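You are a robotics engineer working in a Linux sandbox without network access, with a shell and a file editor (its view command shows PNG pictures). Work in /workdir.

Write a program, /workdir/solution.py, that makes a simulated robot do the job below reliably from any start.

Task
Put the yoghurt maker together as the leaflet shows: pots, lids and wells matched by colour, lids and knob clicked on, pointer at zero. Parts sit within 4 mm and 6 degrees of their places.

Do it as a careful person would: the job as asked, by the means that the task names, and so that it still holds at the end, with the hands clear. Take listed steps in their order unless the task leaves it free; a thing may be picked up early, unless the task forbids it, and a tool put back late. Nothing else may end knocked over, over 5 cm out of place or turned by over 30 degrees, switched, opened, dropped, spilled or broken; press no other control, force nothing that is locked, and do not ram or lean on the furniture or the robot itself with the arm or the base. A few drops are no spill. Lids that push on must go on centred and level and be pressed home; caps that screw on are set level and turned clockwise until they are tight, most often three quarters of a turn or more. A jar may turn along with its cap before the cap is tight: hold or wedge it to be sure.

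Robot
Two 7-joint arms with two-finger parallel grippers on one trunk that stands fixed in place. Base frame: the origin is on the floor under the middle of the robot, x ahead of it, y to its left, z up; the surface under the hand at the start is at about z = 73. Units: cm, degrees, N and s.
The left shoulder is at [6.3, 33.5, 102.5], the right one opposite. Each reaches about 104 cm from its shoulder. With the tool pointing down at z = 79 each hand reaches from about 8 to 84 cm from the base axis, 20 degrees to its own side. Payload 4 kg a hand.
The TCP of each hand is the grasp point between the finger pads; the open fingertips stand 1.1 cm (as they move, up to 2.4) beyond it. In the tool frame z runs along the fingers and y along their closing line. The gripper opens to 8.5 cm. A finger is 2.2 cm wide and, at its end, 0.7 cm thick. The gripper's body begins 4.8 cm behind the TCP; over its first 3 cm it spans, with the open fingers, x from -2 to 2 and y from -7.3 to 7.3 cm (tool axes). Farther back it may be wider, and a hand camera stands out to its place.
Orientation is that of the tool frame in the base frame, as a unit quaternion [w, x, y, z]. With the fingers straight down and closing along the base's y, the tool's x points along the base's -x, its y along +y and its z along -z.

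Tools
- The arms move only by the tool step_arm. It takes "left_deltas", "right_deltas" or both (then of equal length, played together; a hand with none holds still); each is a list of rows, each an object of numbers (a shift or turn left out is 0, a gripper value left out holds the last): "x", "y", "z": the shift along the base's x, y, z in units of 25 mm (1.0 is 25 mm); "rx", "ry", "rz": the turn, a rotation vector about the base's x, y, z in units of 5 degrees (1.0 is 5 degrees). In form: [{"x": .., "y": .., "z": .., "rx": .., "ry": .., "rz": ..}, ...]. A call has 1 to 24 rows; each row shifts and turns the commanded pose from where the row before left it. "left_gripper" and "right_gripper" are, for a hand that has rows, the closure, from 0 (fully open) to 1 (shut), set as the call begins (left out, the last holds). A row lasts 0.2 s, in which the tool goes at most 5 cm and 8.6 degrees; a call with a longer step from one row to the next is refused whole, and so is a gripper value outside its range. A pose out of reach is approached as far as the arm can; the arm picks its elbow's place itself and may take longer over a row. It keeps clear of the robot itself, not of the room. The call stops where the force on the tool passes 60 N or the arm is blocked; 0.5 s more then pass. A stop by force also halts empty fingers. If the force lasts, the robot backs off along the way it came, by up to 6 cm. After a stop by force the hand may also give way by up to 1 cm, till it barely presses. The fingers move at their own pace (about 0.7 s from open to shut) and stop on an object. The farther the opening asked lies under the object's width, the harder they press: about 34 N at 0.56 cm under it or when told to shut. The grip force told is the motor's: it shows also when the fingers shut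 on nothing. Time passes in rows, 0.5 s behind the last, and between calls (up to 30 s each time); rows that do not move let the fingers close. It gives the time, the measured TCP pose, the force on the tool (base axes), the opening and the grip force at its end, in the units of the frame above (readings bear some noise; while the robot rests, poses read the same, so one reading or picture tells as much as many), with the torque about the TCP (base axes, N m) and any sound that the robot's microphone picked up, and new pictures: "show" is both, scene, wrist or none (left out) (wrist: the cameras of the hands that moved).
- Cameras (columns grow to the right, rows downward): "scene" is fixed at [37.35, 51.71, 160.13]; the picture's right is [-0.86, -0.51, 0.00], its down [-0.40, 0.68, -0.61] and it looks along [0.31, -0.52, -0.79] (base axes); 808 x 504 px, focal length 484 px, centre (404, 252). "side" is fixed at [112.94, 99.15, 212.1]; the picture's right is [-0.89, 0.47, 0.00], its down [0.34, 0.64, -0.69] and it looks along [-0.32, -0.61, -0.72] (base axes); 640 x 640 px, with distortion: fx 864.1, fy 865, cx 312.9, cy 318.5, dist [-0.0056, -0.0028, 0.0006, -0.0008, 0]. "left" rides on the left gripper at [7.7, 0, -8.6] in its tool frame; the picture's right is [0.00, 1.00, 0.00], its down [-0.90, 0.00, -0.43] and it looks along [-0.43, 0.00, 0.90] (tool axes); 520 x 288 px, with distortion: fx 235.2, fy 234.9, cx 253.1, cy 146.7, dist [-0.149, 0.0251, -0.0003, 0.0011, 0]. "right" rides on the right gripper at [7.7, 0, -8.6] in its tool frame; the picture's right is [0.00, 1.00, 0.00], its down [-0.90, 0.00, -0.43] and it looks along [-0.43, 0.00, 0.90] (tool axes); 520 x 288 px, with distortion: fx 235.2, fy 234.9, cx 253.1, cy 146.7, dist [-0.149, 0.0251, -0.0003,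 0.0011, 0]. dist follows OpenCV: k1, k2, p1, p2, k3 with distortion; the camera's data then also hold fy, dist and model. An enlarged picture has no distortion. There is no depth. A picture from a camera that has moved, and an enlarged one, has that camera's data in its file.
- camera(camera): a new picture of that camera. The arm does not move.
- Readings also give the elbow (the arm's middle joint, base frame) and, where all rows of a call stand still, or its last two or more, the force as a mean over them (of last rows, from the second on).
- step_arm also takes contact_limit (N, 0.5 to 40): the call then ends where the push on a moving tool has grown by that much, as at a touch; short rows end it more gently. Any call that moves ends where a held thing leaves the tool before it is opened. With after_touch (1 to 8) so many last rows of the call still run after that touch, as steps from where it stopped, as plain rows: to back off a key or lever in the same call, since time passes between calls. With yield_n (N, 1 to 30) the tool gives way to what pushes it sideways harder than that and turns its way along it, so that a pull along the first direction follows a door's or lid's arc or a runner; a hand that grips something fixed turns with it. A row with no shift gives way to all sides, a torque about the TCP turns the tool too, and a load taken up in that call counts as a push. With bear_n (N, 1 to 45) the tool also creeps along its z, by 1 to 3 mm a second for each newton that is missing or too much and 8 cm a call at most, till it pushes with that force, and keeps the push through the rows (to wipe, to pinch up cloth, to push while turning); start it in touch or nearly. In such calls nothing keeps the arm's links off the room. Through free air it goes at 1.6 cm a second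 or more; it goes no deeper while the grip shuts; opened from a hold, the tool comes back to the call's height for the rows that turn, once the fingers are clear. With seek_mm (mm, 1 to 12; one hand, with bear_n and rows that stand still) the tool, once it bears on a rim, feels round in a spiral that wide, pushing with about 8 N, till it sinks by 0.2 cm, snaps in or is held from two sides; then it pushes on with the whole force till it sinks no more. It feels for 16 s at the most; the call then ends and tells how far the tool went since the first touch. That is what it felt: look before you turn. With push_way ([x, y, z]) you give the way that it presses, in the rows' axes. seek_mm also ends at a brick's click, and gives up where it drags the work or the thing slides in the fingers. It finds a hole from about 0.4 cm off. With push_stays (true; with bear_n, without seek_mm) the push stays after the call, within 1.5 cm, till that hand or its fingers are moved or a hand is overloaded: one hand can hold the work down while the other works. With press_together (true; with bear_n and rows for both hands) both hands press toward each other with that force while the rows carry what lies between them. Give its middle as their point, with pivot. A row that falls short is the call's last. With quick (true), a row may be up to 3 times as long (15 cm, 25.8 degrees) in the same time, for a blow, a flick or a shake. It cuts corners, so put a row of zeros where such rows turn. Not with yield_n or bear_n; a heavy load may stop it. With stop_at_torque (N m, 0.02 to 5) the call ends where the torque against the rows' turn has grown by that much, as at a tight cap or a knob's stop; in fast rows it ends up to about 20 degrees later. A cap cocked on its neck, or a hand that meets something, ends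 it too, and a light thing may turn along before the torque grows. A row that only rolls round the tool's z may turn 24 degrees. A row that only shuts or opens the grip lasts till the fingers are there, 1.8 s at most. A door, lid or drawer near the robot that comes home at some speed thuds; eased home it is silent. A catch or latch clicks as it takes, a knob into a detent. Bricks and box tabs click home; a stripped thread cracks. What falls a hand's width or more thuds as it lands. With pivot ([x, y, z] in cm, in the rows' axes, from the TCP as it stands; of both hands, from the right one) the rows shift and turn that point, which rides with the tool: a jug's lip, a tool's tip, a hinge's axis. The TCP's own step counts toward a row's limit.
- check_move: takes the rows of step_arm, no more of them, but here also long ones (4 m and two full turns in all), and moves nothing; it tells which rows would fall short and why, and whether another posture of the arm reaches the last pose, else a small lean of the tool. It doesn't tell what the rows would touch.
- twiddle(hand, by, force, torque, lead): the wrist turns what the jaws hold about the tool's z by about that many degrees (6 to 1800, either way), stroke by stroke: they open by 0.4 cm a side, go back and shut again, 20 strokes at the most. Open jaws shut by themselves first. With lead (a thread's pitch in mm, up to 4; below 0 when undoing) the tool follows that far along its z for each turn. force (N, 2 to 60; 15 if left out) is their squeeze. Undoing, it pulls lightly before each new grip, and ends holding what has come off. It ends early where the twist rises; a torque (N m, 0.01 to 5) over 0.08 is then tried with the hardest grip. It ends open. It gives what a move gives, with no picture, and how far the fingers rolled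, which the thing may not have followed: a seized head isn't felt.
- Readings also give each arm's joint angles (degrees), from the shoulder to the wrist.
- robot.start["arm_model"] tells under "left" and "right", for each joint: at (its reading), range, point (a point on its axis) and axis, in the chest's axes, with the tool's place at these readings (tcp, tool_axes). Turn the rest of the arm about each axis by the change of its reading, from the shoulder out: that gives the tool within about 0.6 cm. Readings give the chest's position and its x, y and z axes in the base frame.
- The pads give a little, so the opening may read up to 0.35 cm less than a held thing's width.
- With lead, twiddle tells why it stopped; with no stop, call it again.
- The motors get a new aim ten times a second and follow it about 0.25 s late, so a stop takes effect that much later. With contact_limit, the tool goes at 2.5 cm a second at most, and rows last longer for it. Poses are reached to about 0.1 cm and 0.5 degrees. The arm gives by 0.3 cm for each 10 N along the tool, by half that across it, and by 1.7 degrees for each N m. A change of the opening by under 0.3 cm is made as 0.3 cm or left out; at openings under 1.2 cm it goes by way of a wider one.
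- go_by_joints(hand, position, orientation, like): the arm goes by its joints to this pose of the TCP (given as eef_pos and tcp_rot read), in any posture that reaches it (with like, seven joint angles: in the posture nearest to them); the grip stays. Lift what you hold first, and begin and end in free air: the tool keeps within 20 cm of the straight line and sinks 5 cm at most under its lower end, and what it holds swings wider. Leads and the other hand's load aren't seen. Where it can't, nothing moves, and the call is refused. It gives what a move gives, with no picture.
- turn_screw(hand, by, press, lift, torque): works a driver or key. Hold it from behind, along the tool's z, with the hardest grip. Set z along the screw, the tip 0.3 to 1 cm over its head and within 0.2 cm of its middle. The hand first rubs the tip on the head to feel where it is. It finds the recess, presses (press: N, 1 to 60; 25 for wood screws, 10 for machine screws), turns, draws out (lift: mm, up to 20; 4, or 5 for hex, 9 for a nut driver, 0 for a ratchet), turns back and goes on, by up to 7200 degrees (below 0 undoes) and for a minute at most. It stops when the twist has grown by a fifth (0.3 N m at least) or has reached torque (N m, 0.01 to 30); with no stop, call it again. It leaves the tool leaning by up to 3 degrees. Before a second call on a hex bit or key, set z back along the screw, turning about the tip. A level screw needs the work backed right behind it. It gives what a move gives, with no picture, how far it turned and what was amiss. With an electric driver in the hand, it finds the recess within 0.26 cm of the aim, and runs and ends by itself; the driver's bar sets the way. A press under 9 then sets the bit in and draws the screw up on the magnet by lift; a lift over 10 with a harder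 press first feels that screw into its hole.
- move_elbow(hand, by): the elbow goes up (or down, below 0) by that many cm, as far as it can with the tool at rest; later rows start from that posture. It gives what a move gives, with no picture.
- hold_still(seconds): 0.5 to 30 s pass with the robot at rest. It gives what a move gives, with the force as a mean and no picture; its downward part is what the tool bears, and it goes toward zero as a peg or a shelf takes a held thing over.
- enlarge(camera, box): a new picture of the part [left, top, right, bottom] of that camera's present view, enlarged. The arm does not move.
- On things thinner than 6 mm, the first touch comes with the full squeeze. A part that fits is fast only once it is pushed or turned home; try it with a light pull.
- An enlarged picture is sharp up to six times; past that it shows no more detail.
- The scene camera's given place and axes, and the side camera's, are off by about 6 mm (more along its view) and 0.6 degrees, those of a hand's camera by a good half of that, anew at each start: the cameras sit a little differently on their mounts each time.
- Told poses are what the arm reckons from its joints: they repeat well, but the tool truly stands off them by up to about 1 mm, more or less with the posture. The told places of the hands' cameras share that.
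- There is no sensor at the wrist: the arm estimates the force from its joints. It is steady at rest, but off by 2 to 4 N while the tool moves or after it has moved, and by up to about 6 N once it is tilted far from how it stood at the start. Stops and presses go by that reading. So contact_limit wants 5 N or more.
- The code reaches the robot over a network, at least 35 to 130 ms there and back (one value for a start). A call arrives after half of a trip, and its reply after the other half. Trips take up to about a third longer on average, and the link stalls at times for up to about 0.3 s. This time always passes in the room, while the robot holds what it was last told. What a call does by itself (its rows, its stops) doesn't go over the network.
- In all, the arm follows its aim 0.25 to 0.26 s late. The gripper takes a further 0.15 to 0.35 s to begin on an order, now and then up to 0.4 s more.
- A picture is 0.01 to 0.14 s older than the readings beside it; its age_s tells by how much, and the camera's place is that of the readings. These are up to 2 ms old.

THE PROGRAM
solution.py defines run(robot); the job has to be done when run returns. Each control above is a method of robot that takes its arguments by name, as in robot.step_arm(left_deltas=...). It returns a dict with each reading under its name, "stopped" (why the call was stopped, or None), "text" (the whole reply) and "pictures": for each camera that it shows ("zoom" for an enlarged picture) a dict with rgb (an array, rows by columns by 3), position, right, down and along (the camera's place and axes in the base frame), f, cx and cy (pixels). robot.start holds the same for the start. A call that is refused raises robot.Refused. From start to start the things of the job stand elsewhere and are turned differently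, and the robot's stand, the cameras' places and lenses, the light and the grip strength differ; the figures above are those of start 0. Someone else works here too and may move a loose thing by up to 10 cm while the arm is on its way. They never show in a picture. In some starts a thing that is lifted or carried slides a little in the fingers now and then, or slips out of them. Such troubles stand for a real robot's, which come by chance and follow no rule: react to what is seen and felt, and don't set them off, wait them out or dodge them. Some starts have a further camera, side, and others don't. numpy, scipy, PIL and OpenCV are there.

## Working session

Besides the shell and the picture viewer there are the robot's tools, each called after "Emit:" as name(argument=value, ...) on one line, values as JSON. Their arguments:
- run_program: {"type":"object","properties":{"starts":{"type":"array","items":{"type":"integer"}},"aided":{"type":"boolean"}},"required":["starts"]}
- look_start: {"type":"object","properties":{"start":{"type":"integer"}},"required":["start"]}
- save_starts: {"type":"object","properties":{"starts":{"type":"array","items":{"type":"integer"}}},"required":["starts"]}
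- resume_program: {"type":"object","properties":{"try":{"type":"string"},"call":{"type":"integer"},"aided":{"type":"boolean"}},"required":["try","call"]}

Start 0 reads:
clock: 0.0
left_eef_pos: [37.53, -1.38, 102.58]
left_tcp_rot: [0.0, -0.001, 1.0, 0.0]
left_contact_force: [0.0, 0.0, 0.0]
left_ft_torque: [0.0, 0.0, 0.0]
left_grip_width: 8.53
left_gripper_force: 0.0
left_joint angles: [33.0, 24.4, -22.0, 81.1, 9.2, 76.3, 124.5]
left_elbow: [20.7, 24.09, 140.9]
right_eef_pos: [47.54, -44.48, 106.43]
right_tcp_rot: [0.0, -0.001, 1.0, 0.0]
right_contact_force: [0.0, 0.0, 0.0]
right_ft_torque: [0.0, 0.0, 0.0]
right_grip_width: 8.53
right_gripper_force: 0.1
right_joint angles: [27.3, 25.0, 66.0, 84.7, -22.8, 84.9, -141.3]
right_elbow: [22.7, -25.43, 140.41]
chest position: [0.01, -0.01, 102.48]
chest axes: [[1.0, 0.0004, 0.0], [-0.0004, 1.0, 0.0], [0.0, 0.0, 1.0]]
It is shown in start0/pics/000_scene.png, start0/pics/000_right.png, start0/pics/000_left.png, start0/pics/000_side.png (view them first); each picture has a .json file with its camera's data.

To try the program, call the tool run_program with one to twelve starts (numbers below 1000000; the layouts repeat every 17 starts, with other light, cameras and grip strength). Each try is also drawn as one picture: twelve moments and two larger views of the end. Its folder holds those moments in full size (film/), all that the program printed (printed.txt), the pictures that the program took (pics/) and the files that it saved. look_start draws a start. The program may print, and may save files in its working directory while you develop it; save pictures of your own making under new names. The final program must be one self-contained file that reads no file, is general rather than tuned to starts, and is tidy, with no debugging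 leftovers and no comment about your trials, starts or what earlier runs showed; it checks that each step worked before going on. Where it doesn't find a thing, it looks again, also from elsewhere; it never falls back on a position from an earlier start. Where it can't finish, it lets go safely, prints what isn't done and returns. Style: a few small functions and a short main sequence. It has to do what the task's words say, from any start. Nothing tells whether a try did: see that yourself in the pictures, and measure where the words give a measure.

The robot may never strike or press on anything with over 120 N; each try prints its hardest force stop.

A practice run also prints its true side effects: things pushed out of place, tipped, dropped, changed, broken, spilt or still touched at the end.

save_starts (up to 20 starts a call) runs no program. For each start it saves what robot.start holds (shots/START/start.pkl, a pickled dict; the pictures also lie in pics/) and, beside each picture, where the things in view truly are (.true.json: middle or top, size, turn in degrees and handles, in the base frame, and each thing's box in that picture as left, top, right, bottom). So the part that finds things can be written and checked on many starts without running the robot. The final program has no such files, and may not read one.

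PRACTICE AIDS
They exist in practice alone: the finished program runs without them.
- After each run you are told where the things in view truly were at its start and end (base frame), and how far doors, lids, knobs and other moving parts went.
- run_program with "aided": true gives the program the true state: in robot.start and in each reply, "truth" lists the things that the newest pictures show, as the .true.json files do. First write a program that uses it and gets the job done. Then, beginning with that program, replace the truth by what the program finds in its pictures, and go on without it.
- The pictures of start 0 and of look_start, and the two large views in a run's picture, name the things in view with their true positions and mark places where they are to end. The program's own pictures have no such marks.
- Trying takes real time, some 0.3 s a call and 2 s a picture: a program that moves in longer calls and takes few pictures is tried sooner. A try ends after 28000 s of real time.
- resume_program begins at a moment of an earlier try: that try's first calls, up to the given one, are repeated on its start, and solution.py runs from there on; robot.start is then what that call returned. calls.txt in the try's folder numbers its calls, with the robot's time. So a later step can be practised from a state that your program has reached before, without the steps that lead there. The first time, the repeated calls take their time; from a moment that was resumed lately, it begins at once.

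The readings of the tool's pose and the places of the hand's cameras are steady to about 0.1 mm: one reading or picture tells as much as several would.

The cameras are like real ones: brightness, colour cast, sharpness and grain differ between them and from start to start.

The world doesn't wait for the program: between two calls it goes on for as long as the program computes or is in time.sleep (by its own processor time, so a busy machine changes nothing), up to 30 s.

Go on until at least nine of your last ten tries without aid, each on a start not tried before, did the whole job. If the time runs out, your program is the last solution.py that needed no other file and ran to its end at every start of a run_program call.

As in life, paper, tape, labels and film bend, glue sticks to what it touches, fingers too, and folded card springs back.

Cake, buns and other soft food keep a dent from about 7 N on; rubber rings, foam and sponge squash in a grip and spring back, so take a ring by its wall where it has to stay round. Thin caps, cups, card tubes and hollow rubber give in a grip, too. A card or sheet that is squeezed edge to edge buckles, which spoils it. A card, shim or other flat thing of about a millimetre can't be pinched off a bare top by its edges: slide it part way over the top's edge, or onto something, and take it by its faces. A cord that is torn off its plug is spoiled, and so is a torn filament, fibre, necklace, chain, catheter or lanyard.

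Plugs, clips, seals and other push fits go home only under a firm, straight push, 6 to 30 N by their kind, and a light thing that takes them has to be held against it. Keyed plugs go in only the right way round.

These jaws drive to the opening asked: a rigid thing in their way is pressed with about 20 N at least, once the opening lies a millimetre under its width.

```bash
cd /workdir; ls -laR . | head -60; cat start0/pics/*.json
```

```text
.:
total 16
drwxr-xr-x  4 agent agent 4096 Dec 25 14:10 .
drwxr-xr-x 22 root  root  4096 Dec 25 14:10 ..
drwxr-xr-x  2 agent agent 4096 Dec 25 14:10 pics
drwxr-xr-x  3 agent agent 4096 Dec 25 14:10 start0

./pics:
total 8
drwxr-xr-x 2 agent agent 4096 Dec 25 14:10 .
drwxr-xr-x 4 agent agent 4096 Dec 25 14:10 ..

./start0:
total 12
drwxr-xr-x 3 agent agent 4096 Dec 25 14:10 .
drwxr-xr-x 4 agent agent 4096 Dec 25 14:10 ..
drwxr-xr-x 2 agent agent 4096 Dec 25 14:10 pics

./start0/pics:
total 1716
drwxr-xr-x 2 agent agent   4096 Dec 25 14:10 .
drwxr-xr-x 3 agent agent   4096 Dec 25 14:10 ..
-rw-r--r-- 1 agent agent    270 Jan  1  1970 000_left.json
-rw-r--r-- 1 agent agent 233347 Jan  1  1970 000_left.png
-rw-r--r-- 1 agent agent    271 Jan  1  1970 000_right.json
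-rw-r--r-- 1 agent agent 230555 Jan  1  1970 000_right.png
-rw-r--r-- 1 agent agent    197 Jan  1  1970 000_scene.json
-rw-r--r-- 1 agent agent 602781 Jan  1  1970 000_scene.png
-rw-r--r-- 1 agent agent    276 Jan  1  1970 000_side.json
-rw-r--r-- 1 agent agent 658100 Jan  1  1970 000_side.png
{"position": [29.78, -1.41, 111.16], "right": [-0.001, 1.0, 0.0015], "down": [0.9022, 0.0002, 0.4313], "along": [0.4313, 0.0018, -0.9022], "f": 235.2, "cx": 253.1, "cy": 146.7, "fy": 234.9, "dist": [-0.149, 0.0251, -0.0003, 0.0011, 0], "model": "radial", "age_s": 0.018}{"position": [39.78, -44.45, 115.05], "right": [-0.001, 1.0, 0.0002], "down": [0.9021, 0.0007, 0.4316], "along": [0.4316, 0.0007, -0.9021], "f": 235.2, "cx": 253.1, "cy": 146.7, "fy": 234.9, "dist": [-0.149, 0.0251, -0.0003, 0.0011, 0], "model": "radial", "age_s": 0.031}{"position": [37.35, 51.71, 160.13], "right": [-0.8612, -0.5082, 0.0], "down": [-0.4033, 0.6835, -0.6083], "along": [0.3092, -0.5239, -0.7937], "f": 483.9, "cx": 404.0, "cy": 252.0, "age_s": 0.109}{"position": [112.94, 99.15, 212.1], "right": [-0.8853, 0.4651, 0.0], "down": [0.3361, 0.6397, -0.6912], "along": [-0.3215, -0.6119, -0.7226], "f": 864.1, "cx": 312.9, "cy": 318.5, "fy": 865.0, "dist": [-0.0056, -0.0028, 0.0006, -0.0008, 0], "model": "radial", "age_s": 0.082}
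```

View /workdir/start0/pics/000_scene.png

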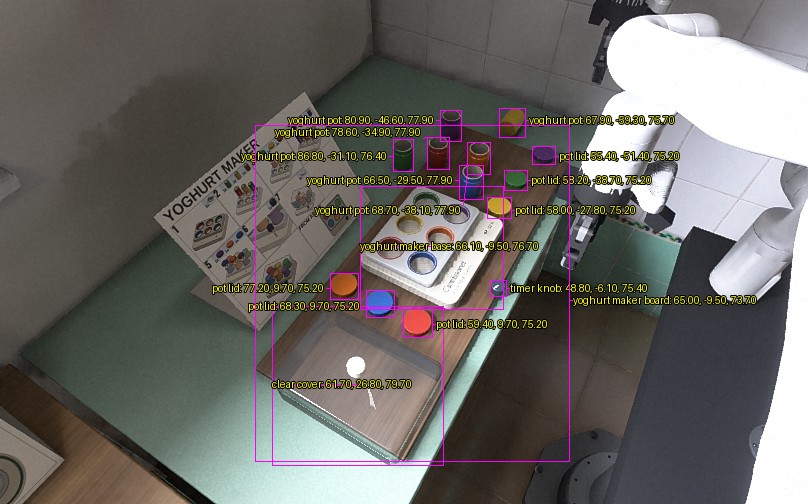

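View /workdir/start0/pics/000_right.png

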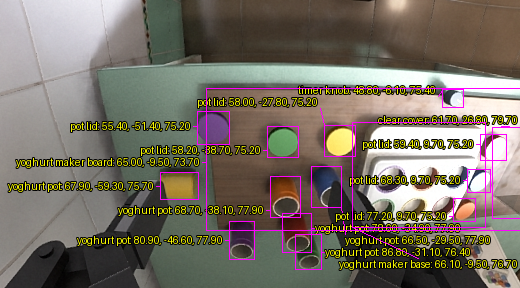

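View /workdir/start0/pics/000_left.png

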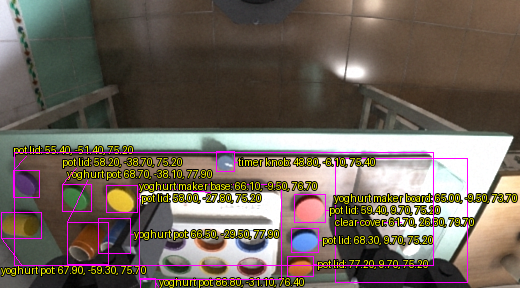

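View /workdir/start0/pics/000_side.png

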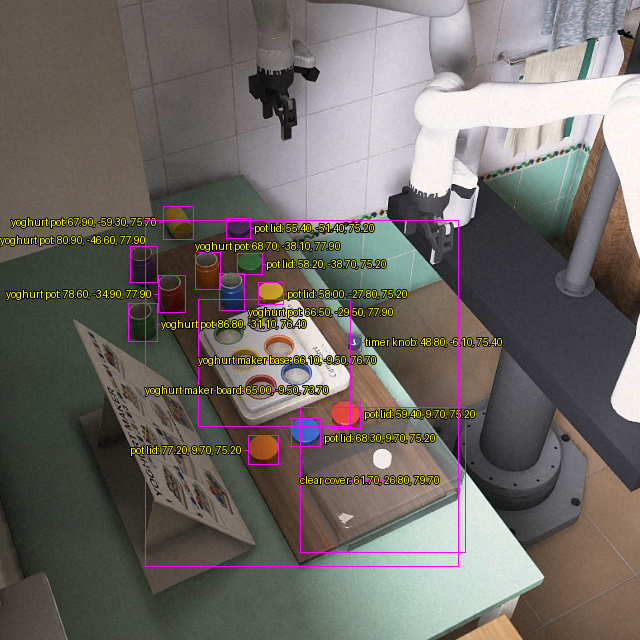

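Emit:
save_starts(starts=[0,1,2,3,4,5,6,7,8,9,10,11,12,13,14,15,16])

```text
shots/0: start.pkl, pics/000_scene.true.json, pics/000_right.true.json, pics/000_left.true.json, pics/000_side.true.json
shots/1: start.pkl, pics/000_scene.true.json, pics/000_right.true.json, pics/000_left.true.json, pics/000_side.true.json
shots/2: start.pkl, pics/000_scene.true.json, pics/000_right.true.json, pics/000_left.true.json, pics/000_side.true.json
shots/3: start.pkl, pics/000_scene.true.json, pics/000_right.true.json, pics/000_left.true.json, pics/000_side.true.json
shots/4: start.pkl, pics/000_scene.true.json, pics/000_right.true.json, pics/000_left.true.json, pics/000_side.true.json
shots/5: start.pkl, pics/000_scene.true.json, pics/000_right.true.json, pics/000_left.true.json, pics/000_side.true.json
shots/6: start.pkl, pics/000_scene.true.json, pics/000_right.true.json, pics/000_left.true.json, pics/000_side.true.json
shots/7: start.pkl, pics/000_scene.true.json, pics/000_right.true.json, pics/000_left.true.json, pics/000_side.true.json
shots/8: start.pkl, pics/000_scene.true.json, pics/000_right.true.json, pics/000_left.true.json, pics/000_side.true.json
shots/9: start.pkl, pics/000_scene.true.json, pics/000_right.true.json, pics/000_left.true.json, pics/000_side.true.json
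shots/10: start.pkl, pics/000_scene.true.json, pics/000_right.true.json, pics/000_left.true.json, pics/000_side.true.json
shots/11: start.pkl, pics/000_scene.true.json, pics/000_right.true.json, pics/000_left.true.json, pics/000_side.true.json
shots/12: start.pkl, pics/000_scene.true.json, pics/000_right.true.json, pics/000_left.true.json, pics/000_side.true.json
shots/13: start.pkl, pics/000_scene.true.json, pics/000_right.true.json, pics/000_left.true.json, pics/000_side.true.json
shots/14: start.pkl, pics/000_scene.true.json, pics/000_right.true.json, pics/000_left.true.json, pics/000_side.true.json
shots/15: start.pkl, pics/000_scene.true.json, pics/000_right.true.json, pics/000_left.true.json, pics/000_side.true.json
shots/16: start.pkl, pics/000_scene.true.json, pics/000_right.true.json, pics/000_left.true.json, pics/000_side.true.json
```

```bash
cd /workdir; nproc; free -g; python -c "import cv2, scipy, numpy; print(cv2.__version__, scipy.__version__, numpy.__version__)"; python --version; pip list 2>/dev/null | head -50
```

```text
2
               total        used        free      shared  buff/cache   available
Mem:               3           0           3           0           0           3
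Swap:              0           0           0
4.12.0 1.16.1 2.3.5
Python 3.13.15
```

```bash
cd /workdir; ls shots/0 shots/0/pics; cat shots/0/pics/000_scene.true.json; python -c "
import pickle
s=pickle.load(open('shots/0/start.pkl','rb'))
for k,v in s.items():
    if k=='pictures':
        for c,p in v.items(): print(c,{a:(b if a!='rgb' else b.shape) for a,b in p.items()})
    else: print(k,repr(v))
"
```

```text
shots/0:
pics
start.pkl

shots/0/pics:
000_left.json
000_left.png
000_left.true.json
000_right.json
000_right.png
000_right.true.json
000_scene.json
000_scene.png
000_scene.true.json
000_side.json
000_side.png
000_side.true.json
{"time_s": 0.0, "things": [{"name": "yoghurt pot", "centre": [78.6, -34.9, 77.9], "size": [5.3, 5.3, 6.8], "yaw": 106.0, "tilt": 0, "foot_top_z": [74.5, 81.3], "box": [427, 137, 449, 169]}, {"name": "yoghurt pot", "centre": [67.9, -59.3, 75.7], "size": [5.3, 5.3, 6.8], "yaw": -180.0, "tilt": 90, "foot_top_z": [72.5, 78.8], "box": [499, 108, 525, 137]}, {"name": "yoghurt pot", "centre": [86.8, -31.1, 76.4], "size": [5.3, 5.3, 6.8], "yaw": 29.0, "tilt": 0, "foot_top_z": [73.0, 79.8], "box": [393, 139, 413, 171]}, {"name": "yoghurt pot", "centre": [66.5, -29.5, 77.9], "size": [5.3, 5.3, 6.8], "yaw": -90.0, "tilt": 0, "foot_top_z": [74.5, 81.3], "box": [459, 165, 483, 199]}, {"name": "yoghurt pot", "centre": [68.7, -38.1, 77.9], "size": [5.3, 5.3, 6.8], "yaw": 146.0, "tilt": 0, "foot_top_z": [74.5, 81.3], "box": [467, 142, 490, 174]}, {"name": "yoghurt pot", "centre": [80.9, -46.6, 77.9], "size": [5.3, 5.3, 6.8], "yaw": -173.0, "tilt": 0, "foot_top_z": [74.5, 81.3], "box": [440, 110, 461, 141]}, {"name": "clear cover", "centre": [61.7, 26.8, 79.7], "size": [25.3, 17.5, 10.4], "yaw": -180.0, "tilt": 0, "foot_top_z": [74.5, 84.9], "box": [272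, 306, 443, 465]}, {"name": "pot lid", "centre": [59.4, 9.7, 75.2], "size": [5.7, 5.7, 1.4], "yaw": -90.0, "tilt": 0, "foot_top_z": [74.5, 75.9], "box": [403, 309, 432, 337]}, {"name": "pot lid", "centre": [58.0, -27.8, 75.2], "size": [5.7, 5.7, 1.4], "yaw": -99.0, "tilt": 0, "foot_top_z": [74.5, 75.9], "box": [487, 197, 511, 218]}, {"name": "pot lid", "centre": [58.2, -38.7, 75.2], "size": [5.7, 5.7, 1.4], "yaw": -69.0, "tilt": 0, "foot_top_z": [74.5, 75.9], "box": [504, 170, 527, 190]}, {"name": "pot lid", "centre": [68.3, 9.7, 75.2], "size": [5.7, 5.7, 1.4], "yaw": -90.0, "tilt": 0, "foot_top_z": [74.5, 75.9], "box": [366, 290, 394, 317]}, {"name": "pot lid", "centre": [77.2, 9.7, 75.2], "size": [5.7, 5.7, 1.4], "yaw": -90.0, "tilt": 0, "foot_top_z": [74.5, 75.9], "box": [330, 273, 358, 299]}, {"name": "pot lid", "centre": [55.4, -51.4, 75.2], "size": [5.7, 5.7, 1.4], "yaw": -167.0, "tilt": 0, "foot_top_z": [74.5, 75.9], "box": [532, 146, 555, 164]}, {"name": "timer knob", "centre": [48.8, -6.1, 75.4], "size": [3.0, 3.0, 1.9], "yaw": -111.0, "tilt": 0, "foot_top_z": [74.5, 76.4], "box": [490, 280, 506, 296]}, {"name": "yoghurt maker base", "centre": [66.1, -9.5, 76.7], "size": [26.6, 23.6, 4.5], "yaw": -90.0, "tilt": 0, "foot_top_z": [74.5, 79.0], "box": [360, 186, 503, 309]}, {"name": "yoghurt maker board", "centre": [65.0, -9.5, 73.7], "size": [86.0, 33.0, 1.5], "yaw": -90.0, "tilt": 0, "foot_top_z": [73.0, 74.5], "box": [255, 125, 569, 461]}]}stopped None
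text 'clock: 0.0\nleft_eef_pos: [37.53, -1.38, 102.58]\nleft_tcp_rot: [0.0, -0.001, 1.0, 0.0]\nleft_contact_force: [0.0, 0.0, 0.0]\nleft_ft_torque: [0.0, 0.0, 0.0]\nleft_grip_width: 8.53\nleft_gripper_force: 0.0\nleft_joint angles: [33.0, 24.4, -22.0, 81.1, 9.2, 76.3, 124.5]\nleft_elbow: [20.7, 24.09, 140.9]\nright_eef_pos: [47.54, -44.48, 106.43]\nright_tcp_rot: [0.0, -0.001, 1.0, 0.0]\nright_contact_force: [0.0, 0.0, 0.0]\nright_ft_torque: [0.0, 0.0, 0.0]\nright_grip_width: 8.53\nright_gripper_force: 0.1\nright_joint angles: [27.3, 25.0, 66.0, 84.7, -22.8, 84.9, -141.3]\nright_elbow: [22.7, -25.43, 140.41]\nchest position: [0.01, -0.01, 102.48]\nchest axes: [[1.0, 0.0004, 0.0], [-0.0004, 1.0, 0.0], [0.0, 0.0, 1.0]]'
clock 0.0
left_eef_pos [37.53, -1.38, 102.58]
left_tcp_rot [0.0, -0.001, 1.0, 0.0]
left_contact_force [0.0, 0.0, 0.0]
left_ft_torque [0.0, 0.0, 0.0]
left_grip_width 8.53
left_gripper_force 0.0
left_joint angles [33.0, 24.4, -22.0, 81.1, 9.2, 76.3, 124.5]
left_elbow [20.7, 24.09, 140.9]
right_eef_pos [47.54, -44.48, 106.43]
right_tcp_rot [0.0, -0.001, 1.0, 0.0]
right_contact_force [0.0, 0.0, 0.0]
right_ft_torque [0.0, 0.0, 0.0]
right_grip_width 8.53
right_gripper_force 0.1
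right_joint angles [27.3, 25.0, 66.0, 84.7, -22.8, 84.9, -141.3]
right_elbow [22.7, -25.43, 140.41]
chest position [0.01, -0.01, 102.48]
chest axes [[1.0, 0.0004, 0.0], [-0.0004, 1.0, 0.0], [0.0, 0.0, 1.0]]
scene {'position': array([ 37.35,  51.71, 160.13]), 'right': array([-0.8612, -0.5082,  0.    ]), 'down': array([-0.4033,  0.6835, -0.6083]), 'along': array([ 0.3092, -0.5239, -0.7937]), 'f': 483.9, 'cx': 404.0, 'cy': 252.0, 'age_s': 0.109, 'rgb': (504, 808, 3)}
right {'position': array([ 39.78, -44.45, 115.05]), 'right': array([-1.e-03,  1.e+00,  2.e-04]), 'down': array([9.021e-01, 7.000e-04, 4.316e-01]), 'along': array([ 4.316e-01,  7.000e-04, -9.021e-01]), 'f': 235.2, 'cx': 253.1, 'cy': 146.7, 'fy': 234.9, 'dist': array([-0.149 ,  0.0251, -0.0003,  0.0011,  0.    ]), 'model': 'radial', 'age_s': 0.031, 'rgb': (288, 520, 3)}
left {'position': array([ 29.78,  -1.41, 111.16]), 'right': array([-0.001 ,  1.    ,  0.0015]), 'down': array([9.022e-01, 2.000e-04, 4.313e-01]), 'along': array([ 0.4313,  0.0018, -0.9022]), 'f': 235.2, 'cx': 253.1, 'cy': 146.7, 'fy': 234.9, 'dist': array([-0.149 ,  0.0251, -0.0003,  0.0011,  0.    ]), 'model': 'radial', 'age_s': 0.018, 'rgb': (288, 520, 3)}
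side {'position': array([112.94,  99.15, 212.1 ]), 'right': array([-0.8853,  0.4651,  0.    ]), 'down': array([ 0.3361,  0.6397, -0.6912]), 'along': array([-0.3215, -0.6119, -0.7226]), 'f': 864.1, 'cx': 312.9, 'cy': 318.5, 'fy': 865.0, 'dist': array([-0.0056, -0.0028,  0.0006, -0.0008,  0.    ]), 'model': 'radial', 'age_s': 0.082, 'rgb': (640, 640, 3)}
arm_model {'left': {'at': [33.02, 24.43, -21.99, 81.06, 9.19, 76.3, 124.54], 'range': [[-175.0, 175.0], [-126.0, 126.0], [-175.0, 175.0], [2.0, 145.0], [-175.0, 175.0], [-117.0, 117.0], [-175.0, 175.0]], 'point': [[6.0, 33.0, -12.84], [6.29, 33.45, 0.0], [13.94, 29.24, 19.16], [20.73, 24.13, 38.41], [31.72, 7.08, 33.56], [37.55, -1.4, 31.05], [37.53, -1.4, 14.3]], 'axis': [[0.0, 0.0, -1.0], [0.5449, 0.8385, 0.0], [0.3467, -0.2253, 0.9105], [0.7911, 0.5918, -0.1548], [0.5517, -0.7996, -0.2373], [0.8232, 0.5678, 0.0003], [-0.0001, 0.0006, -1.0]], 'slides': [False, False, False, False, False, False, False], 'tcp': [37.53, -1.39, 0.1], 'tool_axes': [[-1.0, -0.0009, 0.0001], [-0.0009, 1.0, 0.0006], [-0.0001, 0.0006, -1.0]]}, 'right': {'at': [27.3, 24.99, 66.02, 84.75, -22.78, 84.91, -141.27], 'range': [[-175.0, 175.0], [-126.0, 126.0], [-175.0, 175.0], [2.0, 145.0], [-175.0, 175.0], [-117.0, 117.0], [-175.0, 175.0]], 'point': [[6.0, -33.0, -12.84], [6.25, -33.48, 0.0], [14.44, -29.97, 19.07], [22.68, -25.42, 37.89], [39.24, -37.92, 35.81], [47.49, -44.5, 34.88], [47.51, -44.5, 18.13]], 'axis': [[0.0, 0.0, 1.0], [-0.4586, 0.8886, 0.0], [-0.3754, -0.1938, -0.9064], [0.5495, 0.741, -0.386], [-0.7777, 0.6225, 0.088], [0.6249, 0.7807, -0.0003], [-0.0003, 0.0007, 1.0]], 'slides': [False, False, False, False, False, False, False], 'tcp': [47.51, -44.51, 3.93], 'tool_axes': [[-1.0, -0.001, -0.0003], [-0.001, 1.0, -0.0007], [0.0003, -0.0007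, -1.0]]}}
```

```bash
cd /workdir; python -c "
import pickle, numpy as np
from PIL import Image
ims=[]
for i in range(17):
    s=pickle.load(open(f'shots/{i}/start.pkl','rb'))
    p=s['pictures']
    print(i,[(c,p[c]['rgb'].shape, np.round(p[c]['position'],0).tolist(), p[c]['f']) for c in p], s['left_eef_pos'], s['right_eef_pos'])
    ims.append(Image.fromarray(p['scene']['rgb']))
for k in range(3):
    W=Image.new('RGB',(808*2,504*3))
    for j,im in enumerate(ims[k*6:k*6+6]): W.paste(im,((j%2)*808,(j//2)*504))
    W.save(f'/tmp/m{k}.png')
"
```

```text
0 [('scene', (504, 808, 3), [37.0, 52.0, 160.0], 483.9), ('right', (288, 520, 3), [40.0, -44.0, 115.0], 235.2), ('left', (288, 520, 3), [30.0, -1.0, 111.0], 235.2), ('side', (640, 640, 3), [113.0, 99.0, 212.0], 864.1)] [37.53, -1.38, 102.58] [47.54, -44.48, 106.43]
1 [('scene', (504, 808, 3), [5.0, 116.0, 160.0], 692.4), ('right', (288, 520, 3), [34.0, -20.0, 118.0], 235.2), ('left', (288, 520, 3), [37.0, 10.0, 114.0], 235.2), ('side', (640, 640, 3), [75.0, 72.0, 166.0], 611.4)] [44.82, 10.11, 105.87] [41.55, -19.68, 108.9]
2 [('scene', (504, 808, 3), [77.0, 51.0, 158.0], 525.3), ('right', (288, 520, 3), [39.0, -42.0, 111.0], 235.2), ('left', (288, 520, 3), [30.0, 2.0, 112.0], 235.2), ('side', (640, 640, 3), [-17.0, 70.0, 230.0], 864.1)] [37.55, 2.05, 102.97] [46.45, -41.97, 102.8]
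3 [('scene', (504, 808, 3), [3.0, 89.0, 148.0], 578.7), ('right', (288, 520, 3), [40.0, -26.0, 116.0], 235.2), ('left', (288, 520, 3), [36.0, 14.0, 116.0], 235.2), ('side', (640, 640, 3), [68.0, 93.0, 148.0], 711.9)] [43.9, 13.68, 107.38] [47.64, -26.19, 107.77]
4 [('scene', (504, 808, 3), [72.0, -47.0, 174.0], 418.1), ('right', (288, 520, 3), [38.0, -30.0, 115.0], 235.2), ('left', (288, 520, 3), [35.0, 17.0, 115.0], 235.2), ('side', (640, 640, 3), [14.0, 30.0, 221.0], 736.0)] [42.8, 16.82, 106.46] [45.22, -30.13, 105.88]
5 [('scene', (504, 808, 3), [39.0, 110.0, 179.0], 683.6), ('right', (288, 520, 3), [40.0, -27.0, 116.0], 235.2), ('left', (288, 520, 3), [36.0, 13.0, 118.0], 235.2), ('side', (640, 640, 3), [-2.0, -25.0, 161.0], 518.2)] [44.16, 12.91, 109.01] [47.18, -26.91, 107.53]
6 [('scene', (504, 808, 3), [20.0, 83.0, 139.0], 584.3), ('right', (288, 520, 3), [44.0, -35.0, 111.0], 235.2), ('left', (288, 520, 3), [45.0, 13.0, 112.0], 235.2), ('side', (640, 640, 3), [82.0, 79.0, 139.0], 673.6)] [52.74, 13.29, 103.16] [52.05, -34.99, 101.87]
7 [('scene', (504, 808, 3), [-88.0, 113.0, 230.0], 692.4), ('right', (288, 520, 3), [40.0, -26.0, 111.0], 235.2), ('left', (288, 520, 3), [44.0, 16.0, 110.0], 235.2), ('side', (640, 640, 3), [97.0, 69.0, 153.0], 609.1)] [51.98, 15.91, 101.71] [47.91, -25.69, 102.89]
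8 [('scene', (504, 808, 3), [99.0, 101.0, 187.0], 692.4), ('right', (288, 520, 3), [46.0, -32.0, 109.0], 235.2), ('left', (288, 520, 3), [45.0, 13.0, 110.0], 235.2), ('side', (640, 640, 3), [21.0, 108.0, 187.0], 864.1)] [52.68, 13.31, 101.06] [53.67, -32.4, 100.16]
9 [('scene', (504, 808, 3), [69.0, 49.0, 167.0], 511.2), ('right', (288, 520, 3), [41.0, -58.0, 108.0], 235.2), ('left', (288, 520, 3), [30.0, 2.0, 112.0], 235.2), ('side', (640, 640, 3), [-14.0, 51.0, 194.0], 834.5)] [37.56, 2.28, 103.49] [48.09, -57.91, 99.82]
10 [('scene', (504, 808, 3), [96.0, 70.0, 168.0], 513.9), ('right', (288, 520, 3), [47.0, -31.0, 108.0], 235.2), ('left', (288, 520, 3), [44.0, 17.0, 109.0], 235.2), ('side', (640, 640, 3), [23.0, 70.0, 168.0], 710.1)] [51.6, 16.87, 100.71] [54.24, -31.41, 99.51]
11 [('scene', (504, 808, 3), [25.0, 80.0, 147.0], 494.9), ('right', (288, 520, 3), [38.0, -29.0, 115.0], 235.2), ('left', (288, 520, 3), [30.0, 2.0, 113.0], 235.2), ('side', (640, 640, 3), [88.0, 71.0, 147.0], 572.5)] [37.53, 2.3, 104.3] [45.62, -29.44, 105.93]
12 [('scene', (504, 808, 3), [47.0, 80.0, 158.0], 463.6), ('right', (288, 520, 3), [37.0, -32.0, 116.0], 235.2), ('left', (288, 520, 3), [30.0, 3.0, 110.0], 235.2), ('side', (640, 640, 3), [38.0, 148.0, 192.0], 864.1)] [37.45, 2.9, 101.59] [44.1, -31.68, 106.98]
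13 [('scene', (504, 808, 3), [18.0, 79.0, 138.0], 626.9), ('right', (288, 520, 3), [33.0, -21.0, 119.0], 235.2), ('left', (288, 520, 3), [36.0, 14.0, 116.0], 235.2), ('side', (640, 640, 3), [-8.0, 139.0, 174.0], 864.1)] [43.82, 13.91, 106.91] [40.9, -20.94, 109.92]
14 [('scene', (504, 808, 3), [18.0, 120.0, 165.0], 692.4), ('right', (288, 520, 3), [33.0, -22.0, 117.0], 235.2), ('left', (288, 520, 3), [36.0, 14.0, 119.0], 235.2), ('side', (640, 640, 3), [-9.0, 200.0, 199.0], 864.1)] [43.62, 14.28, 110.12] [40.49, -21.83, 108.56]
15 [('scene', (504, 808, 3), [95.0, 108.0, 169.0], 692.4), ('right', (288, 520, 3), [43.0, -21.0, 114.0], 235.2), ('left', (288, 520, 3), [36.0, 15.0, 118.0], 235.2), ('side', (640, 640, 3), [-69.0, 152.0, 222.0], 864.1)] [43.53, 14.88, 109.42] [50.3, -20.6, 105.66]
16 [('scene', (504, 808, 3), [87.0, 77.0, 156.0], 603.9), ('right', (288, 520, 3), [40.0, -26.0, 117.0], 235.2), ('left', (288, 520, 3), [44.0, 18.0, 111.0], 235.2), ('side', (640, 640, 3), [-22.0, 104.0, 225.0], 864.1)] [51.46, 17.55, 102.65] [47.58, -26.26, 108.75]
```

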